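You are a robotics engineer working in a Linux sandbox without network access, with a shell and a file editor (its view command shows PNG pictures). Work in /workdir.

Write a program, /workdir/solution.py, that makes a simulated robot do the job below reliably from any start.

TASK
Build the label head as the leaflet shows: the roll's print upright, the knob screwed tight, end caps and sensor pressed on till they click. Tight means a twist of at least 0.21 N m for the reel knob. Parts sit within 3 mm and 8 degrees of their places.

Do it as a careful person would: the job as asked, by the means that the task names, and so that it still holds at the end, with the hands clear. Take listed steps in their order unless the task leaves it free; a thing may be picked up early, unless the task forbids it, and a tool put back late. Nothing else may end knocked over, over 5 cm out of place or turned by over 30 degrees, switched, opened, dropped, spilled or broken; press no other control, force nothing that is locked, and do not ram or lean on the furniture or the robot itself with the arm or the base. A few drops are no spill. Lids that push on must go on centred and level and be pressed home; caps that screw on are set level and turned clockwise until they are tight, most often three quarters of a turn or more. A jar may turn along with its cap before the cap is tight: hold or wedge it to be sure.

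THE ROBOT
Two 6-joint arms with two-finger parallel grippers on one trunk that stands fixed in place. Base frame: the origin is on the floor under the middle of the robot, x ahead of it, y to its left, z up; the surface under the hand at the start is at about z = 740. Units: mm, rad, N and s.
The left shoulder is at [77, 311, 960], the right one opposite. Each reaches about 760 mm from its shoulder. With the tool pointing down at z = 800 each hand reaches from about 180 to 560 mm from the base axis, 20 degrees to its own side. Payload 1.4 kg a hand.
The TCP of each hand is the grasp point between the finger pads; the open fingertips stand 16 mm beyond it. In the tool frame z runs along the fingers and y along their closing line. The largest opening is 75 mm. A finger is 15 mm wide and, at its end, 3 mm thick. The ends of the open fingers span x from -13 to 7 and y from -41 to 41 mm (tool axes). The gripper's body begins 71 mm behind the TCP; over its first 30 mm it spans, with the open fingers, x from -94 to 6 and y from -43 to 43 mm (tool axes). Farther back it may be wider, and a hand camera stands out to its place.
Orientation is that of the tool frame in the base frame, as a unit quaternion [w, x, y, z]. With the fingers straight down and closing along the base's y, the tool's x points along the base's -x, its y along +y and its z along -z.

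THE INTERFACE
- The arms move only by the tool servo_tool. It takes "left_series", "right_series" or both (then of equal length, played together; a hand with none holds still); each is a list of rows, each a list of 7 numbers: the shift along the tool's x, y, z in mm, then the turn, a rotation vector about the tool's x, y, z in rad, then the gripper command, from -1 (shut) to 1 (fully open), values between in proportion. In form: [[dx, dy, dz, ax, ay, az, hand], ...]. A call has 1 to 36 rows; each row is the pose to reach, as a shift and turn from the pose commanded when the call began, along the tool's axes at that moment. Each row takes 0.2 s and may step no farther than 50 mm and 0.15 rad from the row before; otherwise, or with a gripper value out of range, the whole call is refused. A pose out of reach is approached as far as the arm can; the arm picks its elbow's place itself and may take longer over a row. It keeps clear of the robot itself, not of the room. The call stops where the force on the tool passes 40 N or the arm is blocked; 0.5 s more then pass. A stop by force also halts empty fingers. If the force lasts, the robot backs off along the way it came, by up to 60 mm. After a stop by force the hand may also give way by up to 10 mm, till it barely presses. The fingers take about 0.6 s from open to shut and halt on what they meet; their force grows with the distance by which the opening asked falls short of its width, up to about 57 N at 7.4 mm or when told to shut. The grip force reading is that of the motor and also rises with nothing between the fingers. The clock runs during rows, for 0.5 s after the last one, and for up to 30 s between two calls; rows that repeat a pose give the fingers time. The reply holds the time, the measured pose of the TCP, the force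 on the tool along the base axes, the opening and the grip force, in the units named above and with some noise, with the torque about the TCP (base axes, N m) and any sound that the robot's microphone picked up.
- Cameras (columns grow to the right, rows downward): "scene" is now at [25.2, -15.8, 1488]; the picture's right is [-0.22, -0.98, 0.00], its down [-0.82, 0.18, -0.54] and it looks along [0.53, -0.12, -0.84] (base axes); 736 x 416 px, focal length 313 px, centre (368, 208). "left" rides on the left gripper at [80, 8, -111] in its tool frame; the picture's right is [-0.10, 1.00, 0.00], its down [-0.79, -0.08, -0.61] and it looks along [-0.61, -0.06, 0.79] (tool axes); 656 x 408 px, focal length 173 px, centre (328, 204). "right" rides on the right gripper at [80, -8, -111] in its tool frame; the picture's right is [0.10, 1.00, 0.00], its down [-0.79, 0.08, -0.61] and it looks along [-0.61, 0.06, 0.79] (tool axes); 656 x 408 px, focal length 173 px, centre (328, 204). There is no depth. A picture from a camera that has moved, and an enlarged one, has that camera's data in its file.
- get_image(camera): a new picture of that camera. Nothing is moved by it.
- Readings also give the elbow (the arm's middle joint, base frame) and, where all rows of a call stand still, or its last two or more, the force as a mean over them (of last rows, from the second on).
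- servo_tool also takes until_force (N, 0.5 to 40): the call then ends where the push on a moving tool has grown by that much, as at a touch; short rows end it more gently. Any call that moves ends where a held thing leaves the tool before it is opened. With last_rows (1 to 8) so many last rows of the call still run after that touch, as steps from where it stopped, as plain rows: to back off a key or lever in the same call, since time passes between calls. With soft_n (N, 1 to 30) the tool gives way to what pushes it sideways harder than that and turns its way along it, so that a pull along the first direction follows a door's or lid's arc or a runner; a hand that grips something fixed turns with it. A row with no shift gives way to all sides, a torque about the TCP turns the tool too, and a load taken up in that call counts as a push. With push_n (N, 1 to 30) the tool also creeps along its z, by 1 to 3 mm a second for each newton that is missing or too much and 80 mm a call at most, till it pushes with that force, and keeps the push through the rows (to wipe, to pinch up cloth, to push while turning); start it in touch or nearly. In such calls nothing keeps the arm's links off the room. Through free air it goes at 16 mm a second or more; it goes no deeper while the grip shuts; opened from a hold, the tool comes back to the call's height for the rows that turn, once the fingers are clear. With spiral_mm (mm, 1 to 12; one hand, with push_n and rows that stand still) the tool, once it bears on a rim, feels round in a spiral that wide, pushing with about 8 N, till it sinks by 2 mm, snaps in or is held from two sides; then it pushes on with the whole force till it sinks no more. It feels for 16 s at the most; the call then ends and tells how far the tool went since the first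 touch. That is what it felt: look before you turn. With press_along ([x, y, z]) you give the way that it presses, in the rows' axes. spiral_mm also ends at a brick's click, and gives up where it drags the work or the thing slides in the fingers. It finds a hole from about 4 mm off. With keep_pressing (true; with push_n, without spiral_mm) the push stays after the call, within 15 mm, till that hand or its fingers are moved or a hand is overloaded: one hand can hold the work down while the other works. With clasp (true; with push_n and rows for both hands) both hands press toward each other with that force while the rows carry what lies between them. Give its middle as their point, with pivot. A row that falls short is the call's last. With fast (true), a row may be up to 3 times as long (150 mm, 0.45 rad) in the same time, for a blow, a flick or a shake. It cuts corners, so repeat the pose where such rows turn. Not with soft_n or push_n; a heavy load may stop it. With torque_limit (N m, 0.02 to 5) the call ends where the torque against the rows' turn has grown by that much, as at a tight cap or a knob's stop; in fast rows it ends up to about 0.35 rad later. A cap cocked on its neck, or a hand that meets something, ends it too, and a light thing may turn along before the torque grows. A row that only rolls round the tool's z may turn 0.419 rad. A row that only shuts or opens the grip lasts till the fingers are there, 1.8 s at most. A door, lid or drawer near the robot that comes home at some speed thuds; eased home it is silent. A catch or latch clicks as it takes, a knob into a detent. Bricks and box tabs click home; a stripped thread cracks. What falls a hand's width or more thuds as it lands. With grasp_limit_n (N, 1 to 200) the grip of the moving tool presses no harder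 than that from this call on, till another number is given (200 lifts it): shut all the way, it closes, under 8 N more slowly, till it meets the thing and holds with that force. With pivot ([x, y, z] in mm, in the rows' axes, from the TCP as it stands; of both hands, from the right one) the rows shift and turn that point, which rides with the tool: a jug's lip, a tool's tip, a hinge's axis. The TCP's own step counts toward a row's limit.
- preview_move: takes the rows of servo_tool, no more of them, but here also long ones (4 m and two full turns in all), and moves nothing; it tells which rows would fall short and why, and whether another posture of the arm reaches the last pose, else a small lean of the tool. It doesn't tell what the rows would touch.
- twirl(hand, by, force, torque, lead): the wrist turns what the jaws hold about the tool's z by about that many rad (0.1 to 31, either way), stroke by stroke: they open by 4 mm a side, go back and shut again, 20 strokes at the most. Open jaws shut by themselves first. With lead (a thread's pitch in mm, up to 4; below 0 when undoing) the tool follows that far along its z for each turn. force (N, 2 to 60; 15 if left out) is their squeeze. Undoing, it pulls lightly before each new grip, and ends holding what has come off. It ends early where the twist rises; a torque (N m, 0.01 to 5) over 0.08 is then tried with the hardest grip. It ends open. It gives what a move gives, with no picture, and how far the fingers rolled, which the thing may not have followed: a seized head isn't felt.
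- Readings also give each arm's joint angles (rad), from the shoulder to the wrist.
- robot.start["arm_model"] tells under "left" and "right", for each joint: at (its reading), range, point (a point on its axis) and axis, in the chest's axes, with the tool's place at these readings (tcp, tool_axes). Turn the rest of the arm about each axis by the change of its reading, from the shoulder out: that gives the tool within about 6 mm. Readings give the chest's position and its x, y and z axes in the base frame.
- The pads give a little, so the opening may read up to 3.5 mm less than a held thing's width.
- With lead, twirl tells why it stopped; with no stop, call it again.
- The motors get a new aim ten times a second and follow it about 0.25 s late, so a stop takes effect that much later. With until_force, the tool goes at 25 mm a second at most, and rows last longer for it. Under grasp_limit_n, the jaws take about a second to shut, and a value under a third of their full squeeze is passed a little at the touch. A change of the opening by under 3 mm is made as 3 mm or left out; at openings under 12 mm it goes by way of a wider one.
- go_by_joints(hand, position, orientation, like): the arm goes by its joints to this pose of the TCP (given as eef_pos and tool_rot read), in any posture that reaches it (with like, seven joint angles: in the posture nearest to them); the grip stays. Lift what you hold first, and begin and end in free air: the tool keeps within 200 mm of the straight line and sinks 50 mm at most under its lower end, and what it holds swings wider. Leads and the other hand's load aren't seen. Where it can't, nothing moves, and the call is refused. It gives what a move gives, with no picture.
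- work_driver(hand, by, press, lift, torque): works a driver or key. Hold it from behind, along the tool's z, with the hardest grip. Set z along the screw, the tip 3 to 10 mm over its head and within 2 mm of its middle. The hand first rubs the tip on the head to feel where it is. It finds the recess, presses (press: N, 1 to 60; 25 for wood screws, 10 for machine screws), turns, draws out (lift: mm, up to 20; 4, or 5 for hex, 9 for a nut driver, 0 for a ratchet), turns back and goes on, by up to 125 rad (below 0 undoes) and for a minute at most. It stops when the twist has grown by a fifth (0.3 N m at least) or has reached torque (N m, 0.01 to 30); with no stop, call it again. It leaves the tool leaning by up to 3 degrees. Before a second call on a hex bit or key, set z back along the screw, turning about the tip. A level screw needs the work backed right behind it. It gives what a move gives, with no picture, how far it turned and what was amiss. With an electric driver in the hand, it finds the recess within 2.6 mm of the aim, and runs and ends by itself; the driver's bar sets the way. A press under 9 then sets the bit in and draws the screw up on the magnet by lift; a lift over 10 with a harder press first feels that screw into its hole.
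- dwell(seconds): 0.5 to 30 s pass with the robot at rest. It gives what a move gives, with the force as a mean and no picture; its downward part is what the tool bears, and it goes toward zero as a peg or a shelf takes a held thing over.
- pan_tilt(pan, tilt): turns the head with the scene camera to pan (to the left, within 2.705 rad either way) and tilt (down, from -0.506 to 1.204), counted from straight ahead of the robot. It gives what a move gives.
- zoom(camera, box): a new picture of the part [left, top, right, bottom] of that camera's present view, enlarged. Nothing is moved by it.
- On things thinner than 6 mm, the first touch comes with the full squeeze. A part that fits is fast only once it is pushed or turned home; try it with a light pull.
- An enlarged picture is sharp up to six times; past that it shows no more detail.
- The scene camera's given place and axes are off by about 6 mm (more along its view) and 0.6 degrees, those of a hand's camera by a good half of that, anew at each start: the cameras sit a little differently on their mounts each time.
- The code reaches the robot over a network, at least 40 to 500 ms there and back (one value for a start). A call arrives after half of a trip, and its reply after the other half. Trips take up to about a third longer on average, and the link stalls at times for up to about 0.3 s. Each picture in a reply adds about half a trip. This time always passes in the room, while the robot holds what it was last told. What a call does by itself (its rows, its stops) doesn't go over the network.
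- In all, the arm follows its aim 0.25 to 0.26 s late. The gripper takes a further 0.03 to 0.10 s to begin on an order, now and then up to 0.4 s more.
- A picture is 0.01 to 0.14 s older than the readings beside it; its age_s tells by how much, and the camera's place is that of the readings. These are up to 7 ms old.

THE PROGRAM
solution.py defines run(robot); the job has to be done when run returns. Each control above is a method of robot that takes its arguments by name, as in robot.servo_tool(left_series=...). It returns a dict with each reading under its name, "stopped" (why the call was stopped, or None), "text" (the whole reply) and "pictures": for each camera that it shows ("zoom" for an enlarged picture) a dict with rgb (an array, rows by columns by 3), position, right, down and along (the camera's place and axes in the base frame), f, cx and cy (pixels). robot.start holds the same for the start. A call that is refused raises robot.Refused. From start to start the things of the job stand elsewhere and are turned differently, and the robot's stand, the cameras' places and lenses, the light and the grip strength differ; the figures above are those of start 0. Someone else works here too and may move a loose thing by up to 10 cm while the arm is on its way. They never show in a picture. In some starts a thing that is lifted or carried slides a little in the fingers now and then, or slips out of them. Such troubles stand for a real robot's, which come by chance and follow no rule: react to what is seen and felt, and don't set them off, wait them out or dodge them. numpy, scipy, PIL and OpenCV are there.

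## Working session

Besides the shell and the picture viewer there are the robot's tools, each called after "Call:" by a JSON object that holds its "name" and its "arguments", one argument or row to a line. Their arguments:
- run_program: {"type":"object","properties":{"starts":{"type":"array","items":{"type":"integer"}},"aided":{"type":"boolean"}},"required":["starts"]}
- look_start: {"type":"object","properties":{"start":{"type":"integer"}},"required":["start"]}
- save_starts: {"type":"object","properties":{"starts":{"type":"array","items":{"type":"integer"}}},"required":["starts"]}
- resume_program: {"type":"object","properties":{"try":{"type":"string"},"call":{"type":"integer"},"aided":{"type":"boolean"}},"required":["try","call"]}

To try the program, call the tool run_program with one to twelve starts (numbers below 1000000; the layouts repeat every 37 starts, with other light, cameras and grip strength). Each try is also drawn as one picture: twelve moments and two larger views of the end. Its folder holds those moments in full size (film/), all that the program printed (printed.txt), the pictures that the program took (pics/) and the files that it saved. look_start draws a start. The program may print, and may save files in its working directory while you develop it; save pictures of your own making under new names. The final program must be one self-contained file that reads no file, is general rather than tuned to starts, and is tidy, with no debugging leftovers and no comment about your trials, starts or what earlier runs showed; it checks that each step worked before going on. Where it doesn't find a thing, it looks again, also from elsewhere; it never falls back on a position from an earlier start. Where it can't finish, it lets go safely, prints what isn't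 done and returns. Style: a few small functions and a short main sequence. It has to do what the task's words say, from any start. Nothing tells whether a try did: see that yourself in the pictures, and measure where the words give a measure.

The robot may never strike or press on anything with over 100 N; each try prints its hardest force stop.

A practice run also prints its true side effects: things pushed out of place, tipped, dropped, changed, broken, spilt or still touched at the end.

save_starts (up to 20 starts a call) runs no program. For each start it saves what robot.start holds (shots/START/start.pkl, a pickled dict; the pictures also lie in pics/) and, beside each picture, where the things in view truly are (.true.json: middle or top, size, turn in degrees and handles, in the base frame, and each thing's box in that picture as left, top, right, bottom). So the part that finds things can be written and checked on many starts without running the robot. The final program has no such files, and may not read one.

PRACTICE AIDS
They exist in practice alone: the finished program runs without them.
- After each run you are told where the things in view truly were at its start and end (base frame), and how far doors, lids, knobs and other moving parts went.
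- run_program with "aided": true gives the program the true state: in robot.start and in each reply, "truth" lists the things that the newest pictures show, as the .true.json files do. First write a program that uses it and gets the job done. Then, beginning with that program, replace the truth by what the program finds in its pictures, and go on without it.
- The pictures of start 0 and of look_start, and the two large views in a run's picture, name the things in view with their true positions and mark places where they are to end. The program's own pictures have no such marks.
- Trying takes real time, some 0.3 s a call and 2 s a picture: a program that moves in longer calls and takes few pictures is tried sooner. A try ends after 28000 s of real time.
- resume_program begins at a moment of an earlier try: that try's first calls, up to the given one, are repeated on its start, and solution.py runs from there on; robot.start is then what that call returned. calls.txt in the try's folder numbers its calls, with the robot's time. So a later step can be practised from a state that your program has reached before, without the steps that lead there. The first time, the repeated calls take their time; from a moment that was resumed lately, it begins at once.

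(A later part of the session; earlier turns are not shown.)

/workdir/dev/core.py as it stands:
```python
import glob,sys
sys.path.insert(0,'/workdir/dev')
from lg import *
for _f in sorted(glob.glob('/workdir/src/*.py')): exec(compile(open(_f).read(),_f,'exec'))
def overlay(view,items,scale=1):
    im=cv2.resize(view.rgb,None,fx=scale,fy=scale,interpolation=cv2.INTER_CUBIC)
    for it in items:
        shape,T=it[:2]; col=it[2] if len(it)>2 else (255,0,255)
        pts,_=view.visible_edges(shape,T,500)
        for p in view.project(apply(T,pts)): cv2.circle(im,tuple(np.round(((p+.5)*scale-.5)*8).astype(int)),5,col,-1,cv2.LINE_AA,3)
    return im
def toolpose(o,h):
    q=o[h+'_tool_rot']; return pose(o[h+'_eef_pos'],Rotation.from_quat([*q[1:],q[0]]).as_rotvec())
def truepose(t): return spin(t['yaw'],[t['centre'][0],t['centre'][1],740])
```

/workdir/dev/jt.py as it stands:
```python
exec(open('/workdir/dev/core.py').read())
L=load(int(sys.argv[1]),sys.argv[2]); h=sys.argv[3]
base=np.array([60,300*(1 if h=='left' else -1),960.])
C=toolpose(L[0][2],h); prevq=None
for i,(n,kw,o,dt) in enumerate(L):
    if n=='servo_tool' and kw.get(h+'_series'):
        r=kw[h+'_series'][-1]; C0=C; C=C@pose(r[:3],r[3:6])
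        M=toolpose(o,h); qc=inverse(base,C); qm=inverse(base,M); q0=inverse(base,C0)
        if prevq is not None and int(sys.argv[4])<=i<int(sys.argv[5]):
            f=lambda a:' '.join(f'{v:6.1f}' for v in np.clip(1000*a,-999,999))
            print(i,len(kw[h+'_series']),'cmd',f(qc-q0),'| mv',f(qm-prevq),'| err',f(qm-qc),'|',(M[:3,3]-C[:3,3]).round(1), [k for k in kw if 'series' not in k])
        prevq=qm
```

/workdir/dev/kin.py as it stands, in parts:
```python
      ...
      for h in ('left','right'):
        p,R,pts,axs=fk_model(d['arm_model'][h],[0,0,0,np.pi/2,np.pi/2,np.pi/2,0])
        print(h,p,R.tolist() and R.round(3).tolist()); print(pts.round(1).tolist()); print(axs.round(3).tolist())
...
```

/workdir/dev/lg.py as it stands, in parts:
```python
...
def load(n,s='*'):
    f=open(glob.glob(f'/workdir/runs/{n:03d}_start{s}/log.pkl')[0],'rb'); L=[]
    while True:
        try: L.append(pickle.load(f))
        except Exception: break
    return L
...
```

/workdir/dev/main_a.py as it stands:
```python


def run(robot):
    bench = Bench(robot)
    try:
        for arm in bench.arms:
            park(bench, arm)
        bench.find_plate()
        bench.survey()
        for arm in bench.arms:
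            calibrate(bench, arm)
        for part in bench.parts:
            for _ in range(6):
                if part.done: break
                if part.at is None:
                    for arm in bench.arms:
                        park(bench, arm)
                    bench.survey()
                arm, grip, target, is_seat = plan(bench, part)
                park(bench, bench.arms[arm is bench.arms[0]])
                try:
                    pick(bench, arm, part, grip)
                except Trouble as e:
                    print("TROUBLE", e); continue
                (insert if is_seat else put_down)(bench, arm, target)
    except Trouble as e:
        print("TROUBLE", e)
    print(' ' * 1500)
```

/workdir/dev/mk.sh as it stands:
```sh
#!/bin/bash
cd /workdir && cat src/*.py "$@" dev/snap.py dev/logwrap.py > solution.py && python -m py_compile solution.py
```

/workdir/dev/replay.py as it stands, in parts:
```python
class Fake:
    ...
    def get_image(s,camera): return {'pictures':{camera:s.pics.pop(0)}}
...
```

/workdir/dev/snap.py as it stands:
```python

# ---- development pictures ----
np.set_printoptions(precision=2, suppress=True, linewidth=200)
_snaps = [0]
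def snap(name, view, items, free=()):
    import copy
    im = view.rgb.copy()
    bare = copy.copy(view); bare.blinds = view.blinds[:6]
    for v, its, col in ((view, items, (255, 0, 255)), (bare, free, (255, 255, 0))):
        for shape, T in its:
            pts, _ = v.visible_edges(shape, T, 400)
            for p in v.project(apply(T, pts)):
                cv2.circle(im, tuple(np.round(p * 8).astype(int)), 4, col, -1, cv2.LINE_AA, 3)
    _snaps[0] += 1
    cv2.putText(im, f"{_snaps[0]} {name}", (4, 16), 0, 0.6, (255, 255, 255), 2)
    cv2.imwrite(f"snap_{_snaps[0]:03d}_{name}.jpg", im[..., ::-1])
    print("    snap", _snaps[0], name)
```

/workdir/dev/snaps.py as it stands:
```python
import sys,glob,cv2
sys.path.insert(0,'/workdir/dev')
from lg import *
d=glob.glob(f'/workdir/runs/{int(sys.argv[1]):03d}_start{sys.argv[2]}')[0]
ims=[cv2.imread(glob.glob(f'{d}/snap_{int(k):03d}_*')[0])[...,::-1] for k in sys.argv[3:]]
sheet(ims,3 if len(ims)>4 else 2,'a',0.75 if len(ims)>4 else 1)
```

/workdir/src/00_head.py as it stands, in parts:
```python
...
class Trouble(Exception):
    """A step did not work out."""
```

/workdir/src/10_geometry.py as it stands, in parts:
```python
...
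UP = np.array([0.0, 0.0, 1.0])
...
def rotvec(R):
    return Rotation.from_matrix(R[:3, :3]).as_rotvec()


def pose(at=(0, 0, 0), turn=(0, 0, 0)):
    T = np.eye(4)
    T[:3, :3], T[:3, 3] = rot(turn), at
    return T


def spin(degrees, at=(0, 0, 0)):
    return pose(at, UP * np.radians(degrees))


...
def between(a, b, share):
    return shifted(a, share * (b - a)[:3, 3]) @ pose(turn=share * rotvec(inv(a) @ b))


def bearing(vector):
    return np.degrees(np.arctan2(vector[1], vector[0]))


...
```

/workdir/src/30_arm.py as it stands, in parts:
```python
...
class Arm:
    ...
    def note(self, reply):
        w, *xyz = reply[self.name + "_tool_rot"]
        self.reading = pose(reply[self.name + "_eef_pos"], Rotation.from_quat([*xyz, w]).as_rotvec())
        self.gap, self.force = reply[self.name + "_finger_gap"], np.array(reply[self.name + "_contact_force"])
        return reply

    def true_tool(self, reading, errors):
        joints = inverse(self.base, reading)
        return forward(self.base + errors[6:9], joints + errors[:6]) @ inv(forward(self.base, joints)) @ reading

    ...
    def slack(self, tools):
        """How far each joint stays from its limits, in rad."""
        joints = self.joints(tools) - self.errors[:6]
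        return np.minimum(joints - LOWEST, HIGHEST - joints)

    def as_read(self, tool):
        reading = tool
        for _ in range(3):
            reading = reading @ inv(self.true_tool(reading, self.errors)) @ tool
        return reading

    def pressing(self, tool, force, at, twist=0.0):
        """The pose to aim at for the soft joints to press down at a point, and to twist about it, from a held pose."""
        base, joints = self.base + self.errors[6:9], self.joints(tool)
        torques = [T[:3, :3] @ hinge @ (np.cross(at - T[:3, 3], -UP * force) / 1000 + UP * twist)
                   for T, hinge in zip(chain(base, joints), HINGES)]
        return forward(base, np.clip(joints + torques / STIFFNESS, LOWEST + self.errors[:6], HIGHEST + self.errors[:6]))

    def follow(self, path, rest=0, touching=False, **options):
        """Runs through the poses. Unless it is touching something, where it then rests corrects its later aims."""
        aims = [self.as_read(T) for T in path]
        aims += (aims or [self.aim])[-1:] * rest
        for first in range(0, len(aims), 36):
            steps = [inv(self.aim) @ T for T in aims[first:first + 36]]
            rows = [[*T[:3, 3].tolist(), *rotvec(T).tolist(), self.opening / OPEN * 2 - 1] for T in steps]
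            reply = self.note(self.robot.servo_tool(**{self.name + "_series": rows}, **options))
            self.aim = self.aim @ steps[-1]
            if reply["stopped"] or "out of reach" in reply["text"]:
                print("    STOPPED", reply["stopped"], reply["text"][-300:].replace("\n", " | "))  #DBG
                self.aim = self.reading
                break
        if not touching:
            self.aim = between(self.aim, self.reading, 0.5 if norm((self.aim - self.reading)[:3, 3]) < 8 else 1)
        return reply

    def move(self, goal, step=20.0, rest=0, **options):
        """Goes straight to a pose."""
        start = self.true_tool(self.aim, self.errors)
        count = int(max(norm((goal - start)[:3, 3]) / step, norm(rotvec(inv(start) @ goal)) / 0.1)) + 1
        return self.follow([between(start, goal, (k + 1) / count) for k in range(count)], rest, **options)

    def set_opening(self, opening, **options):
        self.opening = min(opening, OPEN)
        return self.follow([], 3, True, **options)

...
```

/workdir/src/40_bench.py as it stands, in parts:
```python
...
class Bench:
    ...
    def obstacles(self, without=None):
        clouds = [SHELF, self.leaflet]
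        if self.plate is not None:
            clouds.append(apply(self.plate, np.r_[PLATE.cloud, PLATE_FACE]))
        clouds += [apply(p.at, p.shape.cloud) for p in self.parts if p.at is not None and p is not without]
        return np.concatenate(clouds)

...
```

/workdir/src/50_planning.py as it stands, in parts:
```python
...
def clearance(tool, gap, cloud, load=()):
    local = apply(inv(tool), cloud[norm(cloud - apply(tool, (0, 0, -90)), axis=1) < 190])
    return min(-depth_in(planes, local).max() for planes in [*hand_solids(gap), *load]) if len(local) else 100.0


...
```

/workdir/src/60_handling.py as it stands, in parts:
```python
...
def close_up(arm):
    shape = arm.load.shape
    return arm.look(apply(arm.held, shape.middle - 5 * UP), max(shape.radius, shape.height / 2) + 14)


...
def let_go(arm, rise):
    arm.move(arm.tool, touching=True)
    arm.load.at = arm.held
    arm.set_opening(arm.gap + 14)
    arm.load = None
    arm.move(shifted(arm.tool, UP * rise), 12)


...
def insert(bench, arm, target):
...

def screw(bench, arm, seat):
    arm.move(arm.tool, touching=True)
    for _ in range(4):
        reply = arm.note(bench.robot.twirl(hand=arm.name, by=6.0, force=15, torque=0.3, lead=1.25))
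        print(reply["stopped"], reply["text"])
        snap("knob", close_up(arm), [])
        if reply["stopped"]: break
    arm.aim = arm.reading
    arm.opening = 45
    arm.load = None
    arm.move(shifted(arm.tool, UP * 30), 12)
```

```bash
cd /workdir && sed -n '160,167p' runs/012_start8/calls.txt | cut -c1-160; cat > dev/logwrap.py <<'E'

# ---- development logging ----
import pickle as _pickle, time as _time, os as _os
class _Log:
    def __init__(s, robot):
        s.r = robot; s.start = robot.start; s.Refused = robot.Refused; s.n = 0; s.old = []
        if "left" not in robot.start.get("pictures", {}):
            name, upto = open("/workdir/dev/resume.txt").read().split()
            f = open(f"/workdir/runs/{name}/log.pkl", "rb")
            s.old = [_pickle.load(f) for _ in range(int(upto) + 1)]
            s.start = s.old[0][2]
        s.f = open("log.pkl", "wb"); _pickle.dump(("start", {}, s.start, 0), s.f)
    def __getattr__(s, name):
        def call(**kw):
            t0 = _time.time()
            s.n += 1
            if s.n < len(s.old):
                assert s.old[s.n][0] == name, (s.n, name, s.old[s.n][0])
                out = s.old[s.n][2]
                if s.n == len(s.old) - 1: print("=== LIVE FROM HERE")
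            else:
                out = getattr(s.r, name)(**kw)
            _calls[0] = s.n
            _pickle.dump((name, kw, out, _time.time() - t0), s.f); s.f.flush()
            return out
        return call
_calls = [0]
_run = run
def run(robot):
    try:
        _run(_Log(robot))
    finally:
        print("cpu", _time.process_time()); print(" " * 1600)
E
sed -i 's/print("    snap", _snaps\[0\], name)/print("    snap", _snaps[0], name, "call", _calls[0])/' dev/snap.py
sed -i "/print(' ' \* 1500)/d" dev/main_a.py
python - <<'E'
p='/workdir/src/60_handling.py'; s=open(p).read()
s=s[:s.index('def screw(')]
open(p,'w').write(s.rstrip()+'\n\n\n')
p='/workdir/src/30_arm.py'; s=open(p).read()
s=s.replace('''        self.gap, self.force = reply[self.name + "_finger_gap"], np.array(reply[self.name + "_contact_force"])
''','''        self.gap = reply[self.name + "_finger_gap"]
        self.force, self.torque = np.array(reply[self.name + "_contact_force"]), np.array(reply[self.name + "_torque"])
''')
open(p,'w').write(s)
E
cat > src/65_screwing.py <<'E'
# ---------------------------------------------------------------- screwing the knob on

PITCH = 1.25


def stroke_range(bench, arm, knob, grip):
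    """The least and the greatest turn about the knob's axis that the hand can go through."""
    cloud = bench.obstacles(arm.load)
    cloud = cloud[norm(cloud[:, :2] - knob[:2, 3], axis=1) > 40]

    def possible(turn):
        tool = knob @ spin(turn) @ grip
        return (arm.slack(tool) > (0.1, 0.1, 0.15, 0.05, 0.1, 0.1)).all() and clearance(tool, 45, cloud) > 8
    return [next((turn - 5 * way for turn in range(5 * way, 240 * way, 5 * way) if not possible(turn)), 240 * way)
            for way in (-1, 1)]


def twist_felt(arm, knob):
    return (arm.torque + np.cross(arm.tool[:3, 3] - knob[:3, 3], arm.force) / 1000)[2]


def screw(bench, arm, seat):
    part, height = arm.load, (inv(seat) @ arm.held)[2, 3]
    grip = spin(bearing((inv(seat) @ arm.held)[:, 0])) @ arm.grip
    least, most = stroke_range(bench, arm, seat @ pose(UP * height), grip)
    print("  range", least, most)  #DBG
    now = 0

    def swing(to, press, step, **options):
        turns = np.linspace(now, to, int(abs(to - now) / step) + 2)[1:]
        knobs = [seat @ spin(turn, UP * height) for turn in turns]
        reply = arm.follow([arm.pressing(T @ grip, press, T[:3, 3]) for T in knobs], touching=press > 0, **options)
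        return reply

    for stroke in range(80):
        arm.set_opening(0, grasp_limit_n=8)
        reply = swing(least, 1.5, 7, torque_limit=0.12)
        reached = now + (bearing((inv(seat @ spin(now)) @ arm.tool @ inv(grip))[:, 0]) - (least - now) / 2 + 180) % 360 - 180 + (least - now) / 2
        print("  stroke", round(now), round(reached), round(height, 1), (inv(seat) @ arm.tool @ inv(grip))[:3, 3], round(twist_felt(arm, seat), 2), arm.force, reply["stopped"], arm.gap, reply.get("heard"))  #DBG
        height = max(0, height + PITCH * (reached - now) / 360)
        now = reached
        if reply["stopped"]:
            break
        arm.set_opening(45)
        swing(most, 0, 8)
        now = most
        snap("knob", close_up(arm), [])  #DBG
    arm.set_opening(0, grasp_limit_n=57)
    for _ in range(40):
        reply = swing(now - 1, 0.01, 5)
        now -= 1
        print("  tighten", round(now), bearing((inv(seat @ spin(now)) @ arm.tool @ inv(grip))[:, 0]), round(twist_felt(arm, seat), 2), reply.get("heard"))  #DBG
        bench.robot.get_image(camera=arm.name)
        if twist_felt(arm, seat) > 0.45: break
    let_go(arm, 30)
    raise Trouble("end")
E
echo "012_start8 164" > dev/resume.txt; dev/mk.sh dev/main_a.py
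```

```text
160 325.6 s servo_tool
161 327.9 s servo_tool
162 328.2 s get_image
163 328.7 s zoom
164 330.2 s servo_tool
165 360.6 s twirl
166 360.9 s zoom
167 383.2 s twirl
```

Call:
{"name": "resume_program", "arguments": {
  "try": "012_start8",
  "call": 164,
  "aided": true
}}

```text
start 8: the program crashed; ended at 378 s after 8 calls; force stops 0; side effects: none; picture: runs/013_start8/film.png
truly, at the start (base frame, mm): label head plate middle [372.0, -82.0, 786.0], turned 88.0 degrees; reel hub middle [292.0, 156.0, 762.0], turned 35.0 degrees; narrow label roll middle [473.0, 252.0, 760.0], turned -178.0 degrees; reel disc middle [532.0, -12.0, 747.0], turned 96.0 degrees; guide roller middle [260.0, -168.0, 761.0], turned -60.0 degrees; guide roller middle [475.0, 153.0, 761.0], turned -4.0 degrees; drive roller middle [552.0, -397.0, 761.0], turned -74.0 degrees; card core middle [459.0, -401.0, 761.0], turned 10.0 degrees; peel block middle [219.0, -407.0, 761.0], turned 134.0 degrees; reel knob middle [498.0, 91.0, 748.0], turned 117.0 degrees; end cap middle [537.0, -182.0, 747.0], turned 179.0 degrees; end cap middle [221.0, -335.0, 747.0], turned 154.0 degrees; gap sensor middle [276.0, -301.0, 749.0], turned -14.0 degrees
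truly, at the end (base frame, mm): label head plate middle [372.0, -83.0, 786.0], turned 88.0 degrees; reel hub middle [349.0, -172.0, 781.0], turned -22.0 degrees; narrow label roll middle [349.0, -173.0, 782.0], turned -161.0 degrees; reel disc middle [349.0, -171.0, 811.0], turned 160.0 degrees; guide roller middle [260.0, -168.0, 761.0], turned -60.0 degrees; guide roller middle [475.0, 153.0, 761.0], turned -4.0 degrees; drive roller middle [552.0, -397.0, 761.0], turned -74.0 degrees; card core middle [459.0, -401.0, 761.0], turned 10.0 degrees; peel block middle [219.0, -407.0, 761.0], turned 134.0 degrees; reel knob middle [349.0, -172.0, 833.0], turned 74.0 degrees; end cap middle [537.0, -182.0, 747.0], turned 179.0 degrees; end cap middle [221.0, -335.0, 747.0], turned 154.0 degrees; gap sensor middle [276.0, -301.0, 749.0], turned -14.0 degrees; label head leaflet middle [716.0, -47.0, 873.0], turned -88.0 degrees
                                                                                                                                                                                                                                                                                                                                                                                                                                                                                                                                                                                                                                                                                                                                                                                                                                                                                                                                                                                                                                                                                                                                                                 
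Traceback (most recent call last):
  File "solution.py", line 1228, in run
    _run(_Log(robot))
    ~~~~^^^^^^^^^^^^^
  File "solution.py", line 1178, in run
    (insert if is_seat else put_down)(bench, arm, target)
    ~~~~~~~~~~~~~~~~~~~~~~~~~~~~~~~~~^^^^^^^^^^^^^^^^^^^^
  File "solution.py", line 1092, in insert
    screw(bench, arm, seat)
    ~~~~~^^^^^^^^^^^^^^^^^^
  File "solution.py", line 1142, in screw
    swing(most, 0, 8)
    ~~~~~^^^^^^^^^^^^
  File "solution.py", line 1129, in swing
    reply = arm.follow([arm.pressing(T @ grip, press, T[:3, 3]) for T in knobs], touching=press > 0, **options)
  File "solution.py", line 484, in follow
    reply = self.note(self.robot.servo_tool(**{self.name + "_series": rows}, **options))
                      ~~~~~~~~~~~~~~~~~~~~~^^^^^^^^^^^^^^^^^^^^^^^^^^^^^^^^^^^^^^^^^^^^
  File "solution.py", line 1219, in call
    out = getattr(s.r, name)(**kw)
Refused: row 1 steps farther than a row can; nothing moved
```

```bash
cd /workdir && sed -n '/LIVE/,$p' runs/013_start8/printed.txt | cut -c1-170 | head -20; python dev/jt.py 13 8 right 164 175; python - <<'E'
import sys; sys.path.insert(0,'dev')
from lg import *
L=load(13,8)
for i,(n,kw,o,dt) in enumerate(L):
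    if i>163 and n=='servo_tool': print(i,o['t'],len(kw['right_series']),o['right_finger_gap'],o['right_finger_force'],o['right_joint angles'][-1],[t['yaw'] for t in o.get('truth',[]) if 'knob' in t['name']])
print(L[-1][2]['text'])
E
```

```text
=== LIVE FROM HERE
  stroke 0 -180 8.4 [ 0.66 -0.39  8.56] 0.03 [ 1.4  1.7 -5.3] None 30.7 None
    snap 40 knob call 168
  stroke 55 -179 7.8 [ 0.57  2.31 13.84] 0.04 [-1.1  0.4  5.4] None 30.7 None
cpu 16.130613237
                                                                                                                                                                          
Traceback (most recent call last):
  File "solution.py", line 1228, in run
    _run(_Log(robot))
    ~~~~^^^^^^^^^^^^^
  File "solution.py", line 1178, in run
    (insert if is_seat else put_down)(bench, arm, target)
    ~~~~~~~~~~~~~~~~~~~~~~~~~~~~~~~~~^^^^^^^^^^^^^^^^^^^^
  File "solution.py", line 1092, in insert
    screw(bench, arm, seat)
    ~~~~~^^^^^^^^^^^^^^^^^^
164 3 cmd    0.0    0.0    0.0   -0.0    0.0    0.0 | mv    0.8   -0.5   -1.5    3.4   -2.3   -2.3 | err    4.5  -25.1  -12.6   22.2   -5.5   -1.3 | [ 1.8  1.6 10.5] ['grasp_limit_n']
165 26 cmd -249.7 -171.4  204.3  -63.0  -29.7 -999.0 | mv -248.8 -148.7  206.8  -82.3  -23.7 -999.0 | err    5.4   -2.3  -10.1    3.0    0.5   -5.4 | [2.7 2.4 2.9] ['torque_limit']
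166 3 cmd    0.0    0.0    0.0    0.0    0.0    0.0 | mv   -3.5  -11.9    0.5   11.7    4.5    3.5 | err    1.9  -14.3   -9.5   14.7    5.0   -1.9 | [1.2 1.7 6.3] []
167 30 cmd  269.9   13.5  -27.4   32.7    8.4  999.0 | mv  274.0   14.0  -42.7   45.8   -5.3  999.0 | err    6.0  -13.8  -24.9   27.8   -8.7  -11.7 | [3.2 2.1 9.7] []
169 3 cmd   -0.0   -0.0    0.0   -0.0    0.0    0.0 | mv   -1.7   -4.9    8.0    4.3   -0.9    6.3 | err    4.3  -18.8  -16.9   32.1   -9.6   -5.4 | [ 0.7 -0.   9.3] ['grasp_limit_n']
170 34 cmd -274.4    8.8   48.5  -62.9   -1.9 -999.0 | mv -279.5  -10.0   33.3  -59.9   31.9 -999.0 | err   -0.8  -37.6  -32.1   35.0   24.2   11.7 | [ 6.5  5.6 18.8] ['torque_limit']
171 3 cmd   -0.0   -0.0    0.0    0.0    0.0    0.0 | mv    2.8   -1.0    9.0   -6.3  -17.1   -2.7 | err    2.0  -38.5  -23.1   28.7    7.1    9.0 | [ 5.3  3.3 16.2] []
164 330.2 3 30.7 32.4 -0.991 [125.0]
165 353.1 26 30.7 32.8 1.904 [-54.0]
166 354.8 3 44.5 0.1 1.901 [-54.0]
167 361.7 30 44.5 0.1 -1.922 [-54.0]
169 364.7 3 30.4 10.1 -1.927 [-54.0]
170 375.6 34 30.7 10.6 1.876 [74.0]
171 377.3 3 44.5 0.2 1.876 [74.0]
t: 377.3
left_eef_pos: [127.2, 526.8, 950.5]
left_tool_rot: [0.01, -0.645, 0.764, 0.005]
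left_contact_force: [0.1, 0.1, -0.5]
left_mean force: [0.34, 0.15, 0.01]
left_torque: [0.02, -0.02, 0.03]
left_finger_gap: 44.8
left_finger_force: 0.0
left_joint angles: [-1.304, 0.019, 0.0, 1.92, 1.182, 1.567, 0.098]
left_elbow: [67.0, 324.0, 1224.0]
right_eef_pos: [348.0, -176.0, 849.4]
right_tool_rot: [-0.023, 0.729, 0.684, 0.017]
right_contact_force: [0.2, 0.6, 0.3]
right_mean force: [-0.15, -0.03, 1.44]
right_torque: [0.04, -0.02, 0.0]
right_finger_gap: 44.5
right_finger_force: 0.2
right_joint angles: [0.243, 0.225, 0.0, 2.129, 0.782, 1.515, 1.876]
right_elbow: [136.9, -280.8, 1217.0]
right joints allow a turn about the tool's z of: [0.0, -4.189]
chest position: [-0.2, -0.0, 960.1]
chest axes: [[1.0, 0.0, 0.0], [0.0, 1.0, 0.0], [0.0, 0.0, 1.0]]
head pan, tilt: [0.0, 1.0]
```

```bash
cd /workdir && python - <<'E'
import sys; sys.path.insert(0,'dev')
from lg import *
L=load(13,8)
for j in L[0][2]['arm_model']['right']['joints'] if 'joints' in L[0][2]['arm_model']['right'] else []: print(j['range'])
p='/workdir/src/30_arm.py'; s=open(p).read()
a=s.index('    def follow('); b=s.index('        for first in')
s=s[:a]+'''    def follow(self, path, rest=0, touching=False, **options):
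        """Runs through the poses. Unless it is touching something, where it then rests corrects its later aims."""
        aims = [self.aim]
        for goal in path:
            aims += steps_to(aims[-1], self.as_read(goal), 48, 0.145)
        aims = aims[1:] + aims[-1:] * rest
'''+s[b:]
a=s.index('        start = self.true_tool(self.aim'); b=s.index('    def set_opening')
s=s[:a]+'''        return self.follow(steps_to(self.true_tool(self.aim, self.errors), goal, step, 0.1), rest, **options)

'''+s[b:]
open(p,'w').write(s)
p='/workdir/src/10_geometry.py'; s=open(p).read()
s=s.replace('''def bearing(''','''def steps_to(start, goal, shift, turn):
    count = int(max(norm((goal - start)[:3, 3]) / shift, norm(rotvec(inv(start) @ goal)) / turn)) + 1
    return [between(start, goal, (k + 1) / count) for k in range(count)]


def bearing(''')
open(p,'w').write(s)
E
python dev/jt.py 12 8 right 100 165 | awk '{print $1,$2,$(NF-4),$(NF-3),$(NF-2),$(NF-1),$NF}' | tr '\n' ';'; echo "012_start8 163" > dev/resume.txt; dev/mk.sh dev/main_a.py
```

```text
101 3 | [-0.6 -1.3 2.3] [];102 4 | [1.1 0.6 5.6] [];103 2 | [-0.1 0.2 2.5] [];105 3 [ 0.2 -0.1 2.6] ['grasp_limit_n'];107 4 | [-3.1 -0.6 -3.2] [];108 16 [ 1.1 -0. 2.5] [];111 2 [1.2 0.3 2. ] [];114 2 [1.3 0.3 1. ] [];115 30 | [4.2 2.2 1.5] [];116 8 | [0.8 0.6 5.3] [];117 7 [ 6.7 3.4 10.7] [];120 1 | [0.5 1. 2.1] [];121 3 | [0.6 0.6 1.9] [];122 5 | [-0.4 0.4 -1.5] [];123 28 2.1 0. -2. ] [];142 31 | [2. 2. 2.8] [];144 3 | [0.8 1.4 2.7] [];145 4 | [0.7 1.5 2.1] [];147 3 | [-0.2 1.4 0.8] ['grasp_limit_n'];149 4 | [-1. -1.7 -3.8] [];150 11 | [1. 0.2 2.8] [];153 2 | [-1.1 0.5 0.5] [];154 2 [-1.8 0.1 -0. ] [];157 2 | [-0.3 1.2 -0.2] [];158 2 | [-0.1 1.3 -0.2] [];159 30 | [1.6 1.1 3.1] [];160 5 | [-0.7 2.3 10.4] [];161 7 | [2. 1.8 9.9] [];164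 1 | [-1.2 1.2 0.7] [];
```

Call:
{"name": "resume_program", "arguments": {
  "try": "012_start8",
  "call": 163,
  "aided": true
}}

```text
start 8: the program ran to its end; ended at 591 s after 109 calls; force stops 0; side effects: none; picture: runs/014_start8/film.png
truly, at the start (base frame, mm): label head plate middle [372.0, -82.0, 786.0], turned 88.0 degrees; reel hub middle [292.0, 156.0, 762.0], turned 35.0 degrees; narrow label roll middle [473.0, 252.0, 760.0], turned -178.0 degrees; reel disc middle [532.0, -12.0, 747.0], turned 96.0 degrees; guide roller middle [260.0, -168.0, 761.0], turned -60.0 degrees; guide roller middle [475.0, 153.0, 761.0], turned -4.0 degrees; drive roller middle [552.0, -397.0, 761.0], turned -74.0 degrees; card core middle [459.0, -401.0, 761.0], turned 10.0 degrees; peel block middle [219.0, -407.0, 761.0], turned 134.0 degrees; reel knob middle [498.0, 91.0, 748.0], turned 117.0 degrees; end cap middle [537.0, -182.0, 747.0], turned 179.0 degrees; end cap middle [221.0, -335.0, 747.0], turned 154.0 degrees; gap sensor middle [276.0, -301.0, 749.0], turned -14.0 degrees
truly, at the end (base frame, mm): label head plate middle [372.0, -82.0, 786.0], turned 88.0 degrees; reel hub middle [349.0, -172.0, 781.0], turned -23.0 degrees; narrow label roll middle [350.0, -173.0, 782.0], turned -161.0 degrees; reel disc middle [350.0, -171.0, 811.0], turned 160.0 degrees; guide roller middle [260.0, -168.0, 761.0], turned -60.0 degrees; guide roller middle [475.0, 153.0, 761.0], turned -4.0 degrees; drive roller middle [552.0, -397.0, 761.0], turned -74.0 degrees; card core middle [459.0, -401.0, 761.0], turned 10.0 degrees; peel block middle [219.0, -407.0, 761.0], turned 134.0 degrees; reel knob middle [349.0, -172.0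, 827.0], turned 96.0 degrees; end cap middle [537.0, -182.0, 747.0], turned 179.0 degrees; end cap middle [221.0, -335.0, 747.0], turned 154.0 degrees; gap sensor middle [276.0, -301.0, 749.0], turned -14.0 degrees; label head leaflet middle [716.0, -47.0, 873.0], turned -88.0 degrees
485775112175 0.12 None
  tighten -83 2.1754959483382854 0.13 None
  tighten -84 2.826944448448458 0.19 None
  tighten -85 2.56956230441548 0.15 None
  tighten -86 2.5371350680635514 0.15 None
  tighten -87 2.6188867219147567 0.18 None
  tighten -88 2.819479885384054 0.17 None
  tighten -89 2.782201376814804 0.17 None
  tighten -90 3.0934851483167867 0.16 None
  tighten -91 2.8311371331071227 0.26 None
  tighten -92 3.1426165427870685 0.26 None
  tighten -93 3.2252164035602084 0.25 None
  tighten -94 3.0655706421119575 0.3 None
  tighten -95 3.496613841315279 0.27 None
  tighten -96 3.698904925906218 0.39 None
  tighten -97 3.538192029847515 0.31 None
  tighten -98 3.855398956580596 0.44 None
  tighten -99 4.041201729946048 0.31 None
  tighten -100 4.131003346086099 0.42 None
  tighten -101 4.0969215662002 0.34 None
  tighten -102 4.396296064545265 0.55 None
TROUBLE end
cpu 17.088725169
```

```bash
cd /workdir && sed -n '/LIVE/,$p' runs/014_start8/printed.txt | grep -v snap | cut -c1-120 | head -32;  python - <<'E'
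import sys; sys.path.insert(0,'dev')
from lg import *
L=load(14,8)
print([(t['yaw'],t['foot_top_z'][0]) for i,(n,kw,o,dt) in enumerate(L) if i>163 and n in('zoom','get_image') for t in o.get('truth',[]) if 'knob' in t['name']])
print(str(L[0][2]['arm_model']['right'])[:900])
E
python dev/snaps.py 14 8 39 41 45 48
```

```text
=== LIVE FROM HERE
  held reel knob [ 0.32  0.06 -0.09] [0.22 0.45 0.  ] 0.59
  plate [-0.1   0.29 -0.48] [ 0.2   0.18 -0.  ] 0.84
  range -180 55
  stroke 0 -180 8.4 [0.38 0.59 7.22] 0.02 [-0.1  0.8 -0.2] None 31.0 None
  stroke 55 -180 7.8 [0.85 0.24 5.75] 0.07 [1.7 1.7 0. ] None 30.7 None
  stroke 55 -180 7.0 [0.57 1.4  5.75] 0.02 [ 2.   1.7 -0.2] None 31.0 None
  stroke 55 -180 6.1 [0.81 0.47 4.54] 0.05 [3.  2.2 1.3] None 31.4 None
  stroke 55 -180 5.3 [0.48 0.35 3.06] 0.03 [0.8 0.1 0.1] None 31.4 None
  stroke 55 -179 4.5 [0.27 0.35 2.01] 0.04 [-0.2  1.6 -0.4] None 30.7 None
  stroke 55 -179 3.7 [0.65 0.29 2.03] 0.04 [1.1 1.9 0.3] None 31.0 None
  stroke 55 -180 2.9 [0.38 1.27 0.75] 0.06 [2.7 0.8 0.1] None 31.0 None
  stroke 55 -179 2.1 [0.2  1.73 0.01] 0.06 [ 2.1  2.  -0.9] None 31.7 None
    STOPPED stopped in row 20 (right hand): the torque grew by the amount asked; the commanded pose is now the measured 
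  stroke 55 -73 1.3 [-0.76  1.58 -0.01] -0.06 [-0.5 -1.3  0.2] stopped in row 20 (right hand): the torque grew by the am
  tighten -74 0.6616125667664448 0.02 None
  tighten -75 1.6576524798486187 0.15 None
  tighten -76 1.8465404459439396 0.11 None
  tighten -77 1.9252682924067073 0.14 None
  tighten -78 2.000539896917074 0.06 None
  tighten -79 1.9715590646143752 0.09 None
  tighten -80 2.2802005013992592 0.13 None
  tighten -81 2.3599795312557297 0.12 None
  tighten -82 2.440485775112175 0.12 None
  tighten -83 2.1754959483382854 0.13 None
  tighten -84 2.826944448448458 0.19 None
  tighten -85 2.56956230441548 0.15 None
  tighten -86 2.5371350680635514 0.15 None
  tighten -87 2.6188867219147567 0.18 None
  tighten -88 2.819479885384054 0.17 None
  tighten -89 2.782201376814804 0.17 None
  tighten -90 3.0934851483167867 0.16 None
[(-51.0, 825.0), (74.0, 824.0), (-161.0, 824.0), (-36.0, 823.0), (92.0, 822.0), (-137.0, 821.0), (-13.0, 820.0), (111.0, 820.0), (-123.0, 819.0), (120.0, 818.0), (120.0, 818.0), (119.0, 818.0), (119.0, 818.0), (118.0, 818.0), (117.0, 818.0), (116.0, 818.0), (115.0, 818.0), (114.0, 818.0), (113.0, 818.0), (112.0, 818.0), (111.0, 818.0), (110.0, 818.0), (109.0, 818.0), (108.0, 818.0), (107.0, 818.0), (107.0, 818.0), (106.0, 818.0), (105.0, 818.0), (104.0, 818.0), (103.0, 818.0), (102.0, 818.0), (102.0, 818.0), (101.0, 818.0), (100.0, 818.0), (99.0, 818.0), (98.0, 818.0), (97.0, 818.0), (96.0, 818.0)]
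{'at': [0.22393, 0.1583, 0.0, 1.56591, 1.41965, 1.56765, 0.22497], 'range': [[-2.58309, 3.01942], [-1.53589, 2.05949], [0.0, 0.0], [0.03491, 3.05433], [-1.53589, 1.53589], [0.03491, 3.10669], [-2.05949, 2.05949]], 'point': [[60.0, -300.0, -40.9], [79.5, -295.5, 0.0], [79.5, -295.5, 0.0], [120.1, -286.3, 260.7], [365.1, -230.5, 282.6], [403.4, -221.8, 208.5], [364.8, -230.5, 173.3]], 'axis': [[0.0, 0.0, 1.0], [-0.2221, 0.975, 0.0], [0.0, 0.0, 0.0], [-0.2221, 0.975, 0.0], [-0.2221, 0.975, 0.0], [-0.975, -0.2221, 0.0023], [-0.0029, 0.0025, -1.0]], 'slides': [False, False, False, False, False, False, False], 'tcp': [320.4, -230.1, 42.4], 'tool_axes': [[-1.0, 0.0011, 0.0029], [0.0011, 1.0, 0.0025], [-0.0029, 0.0025, -1.0]]}
```

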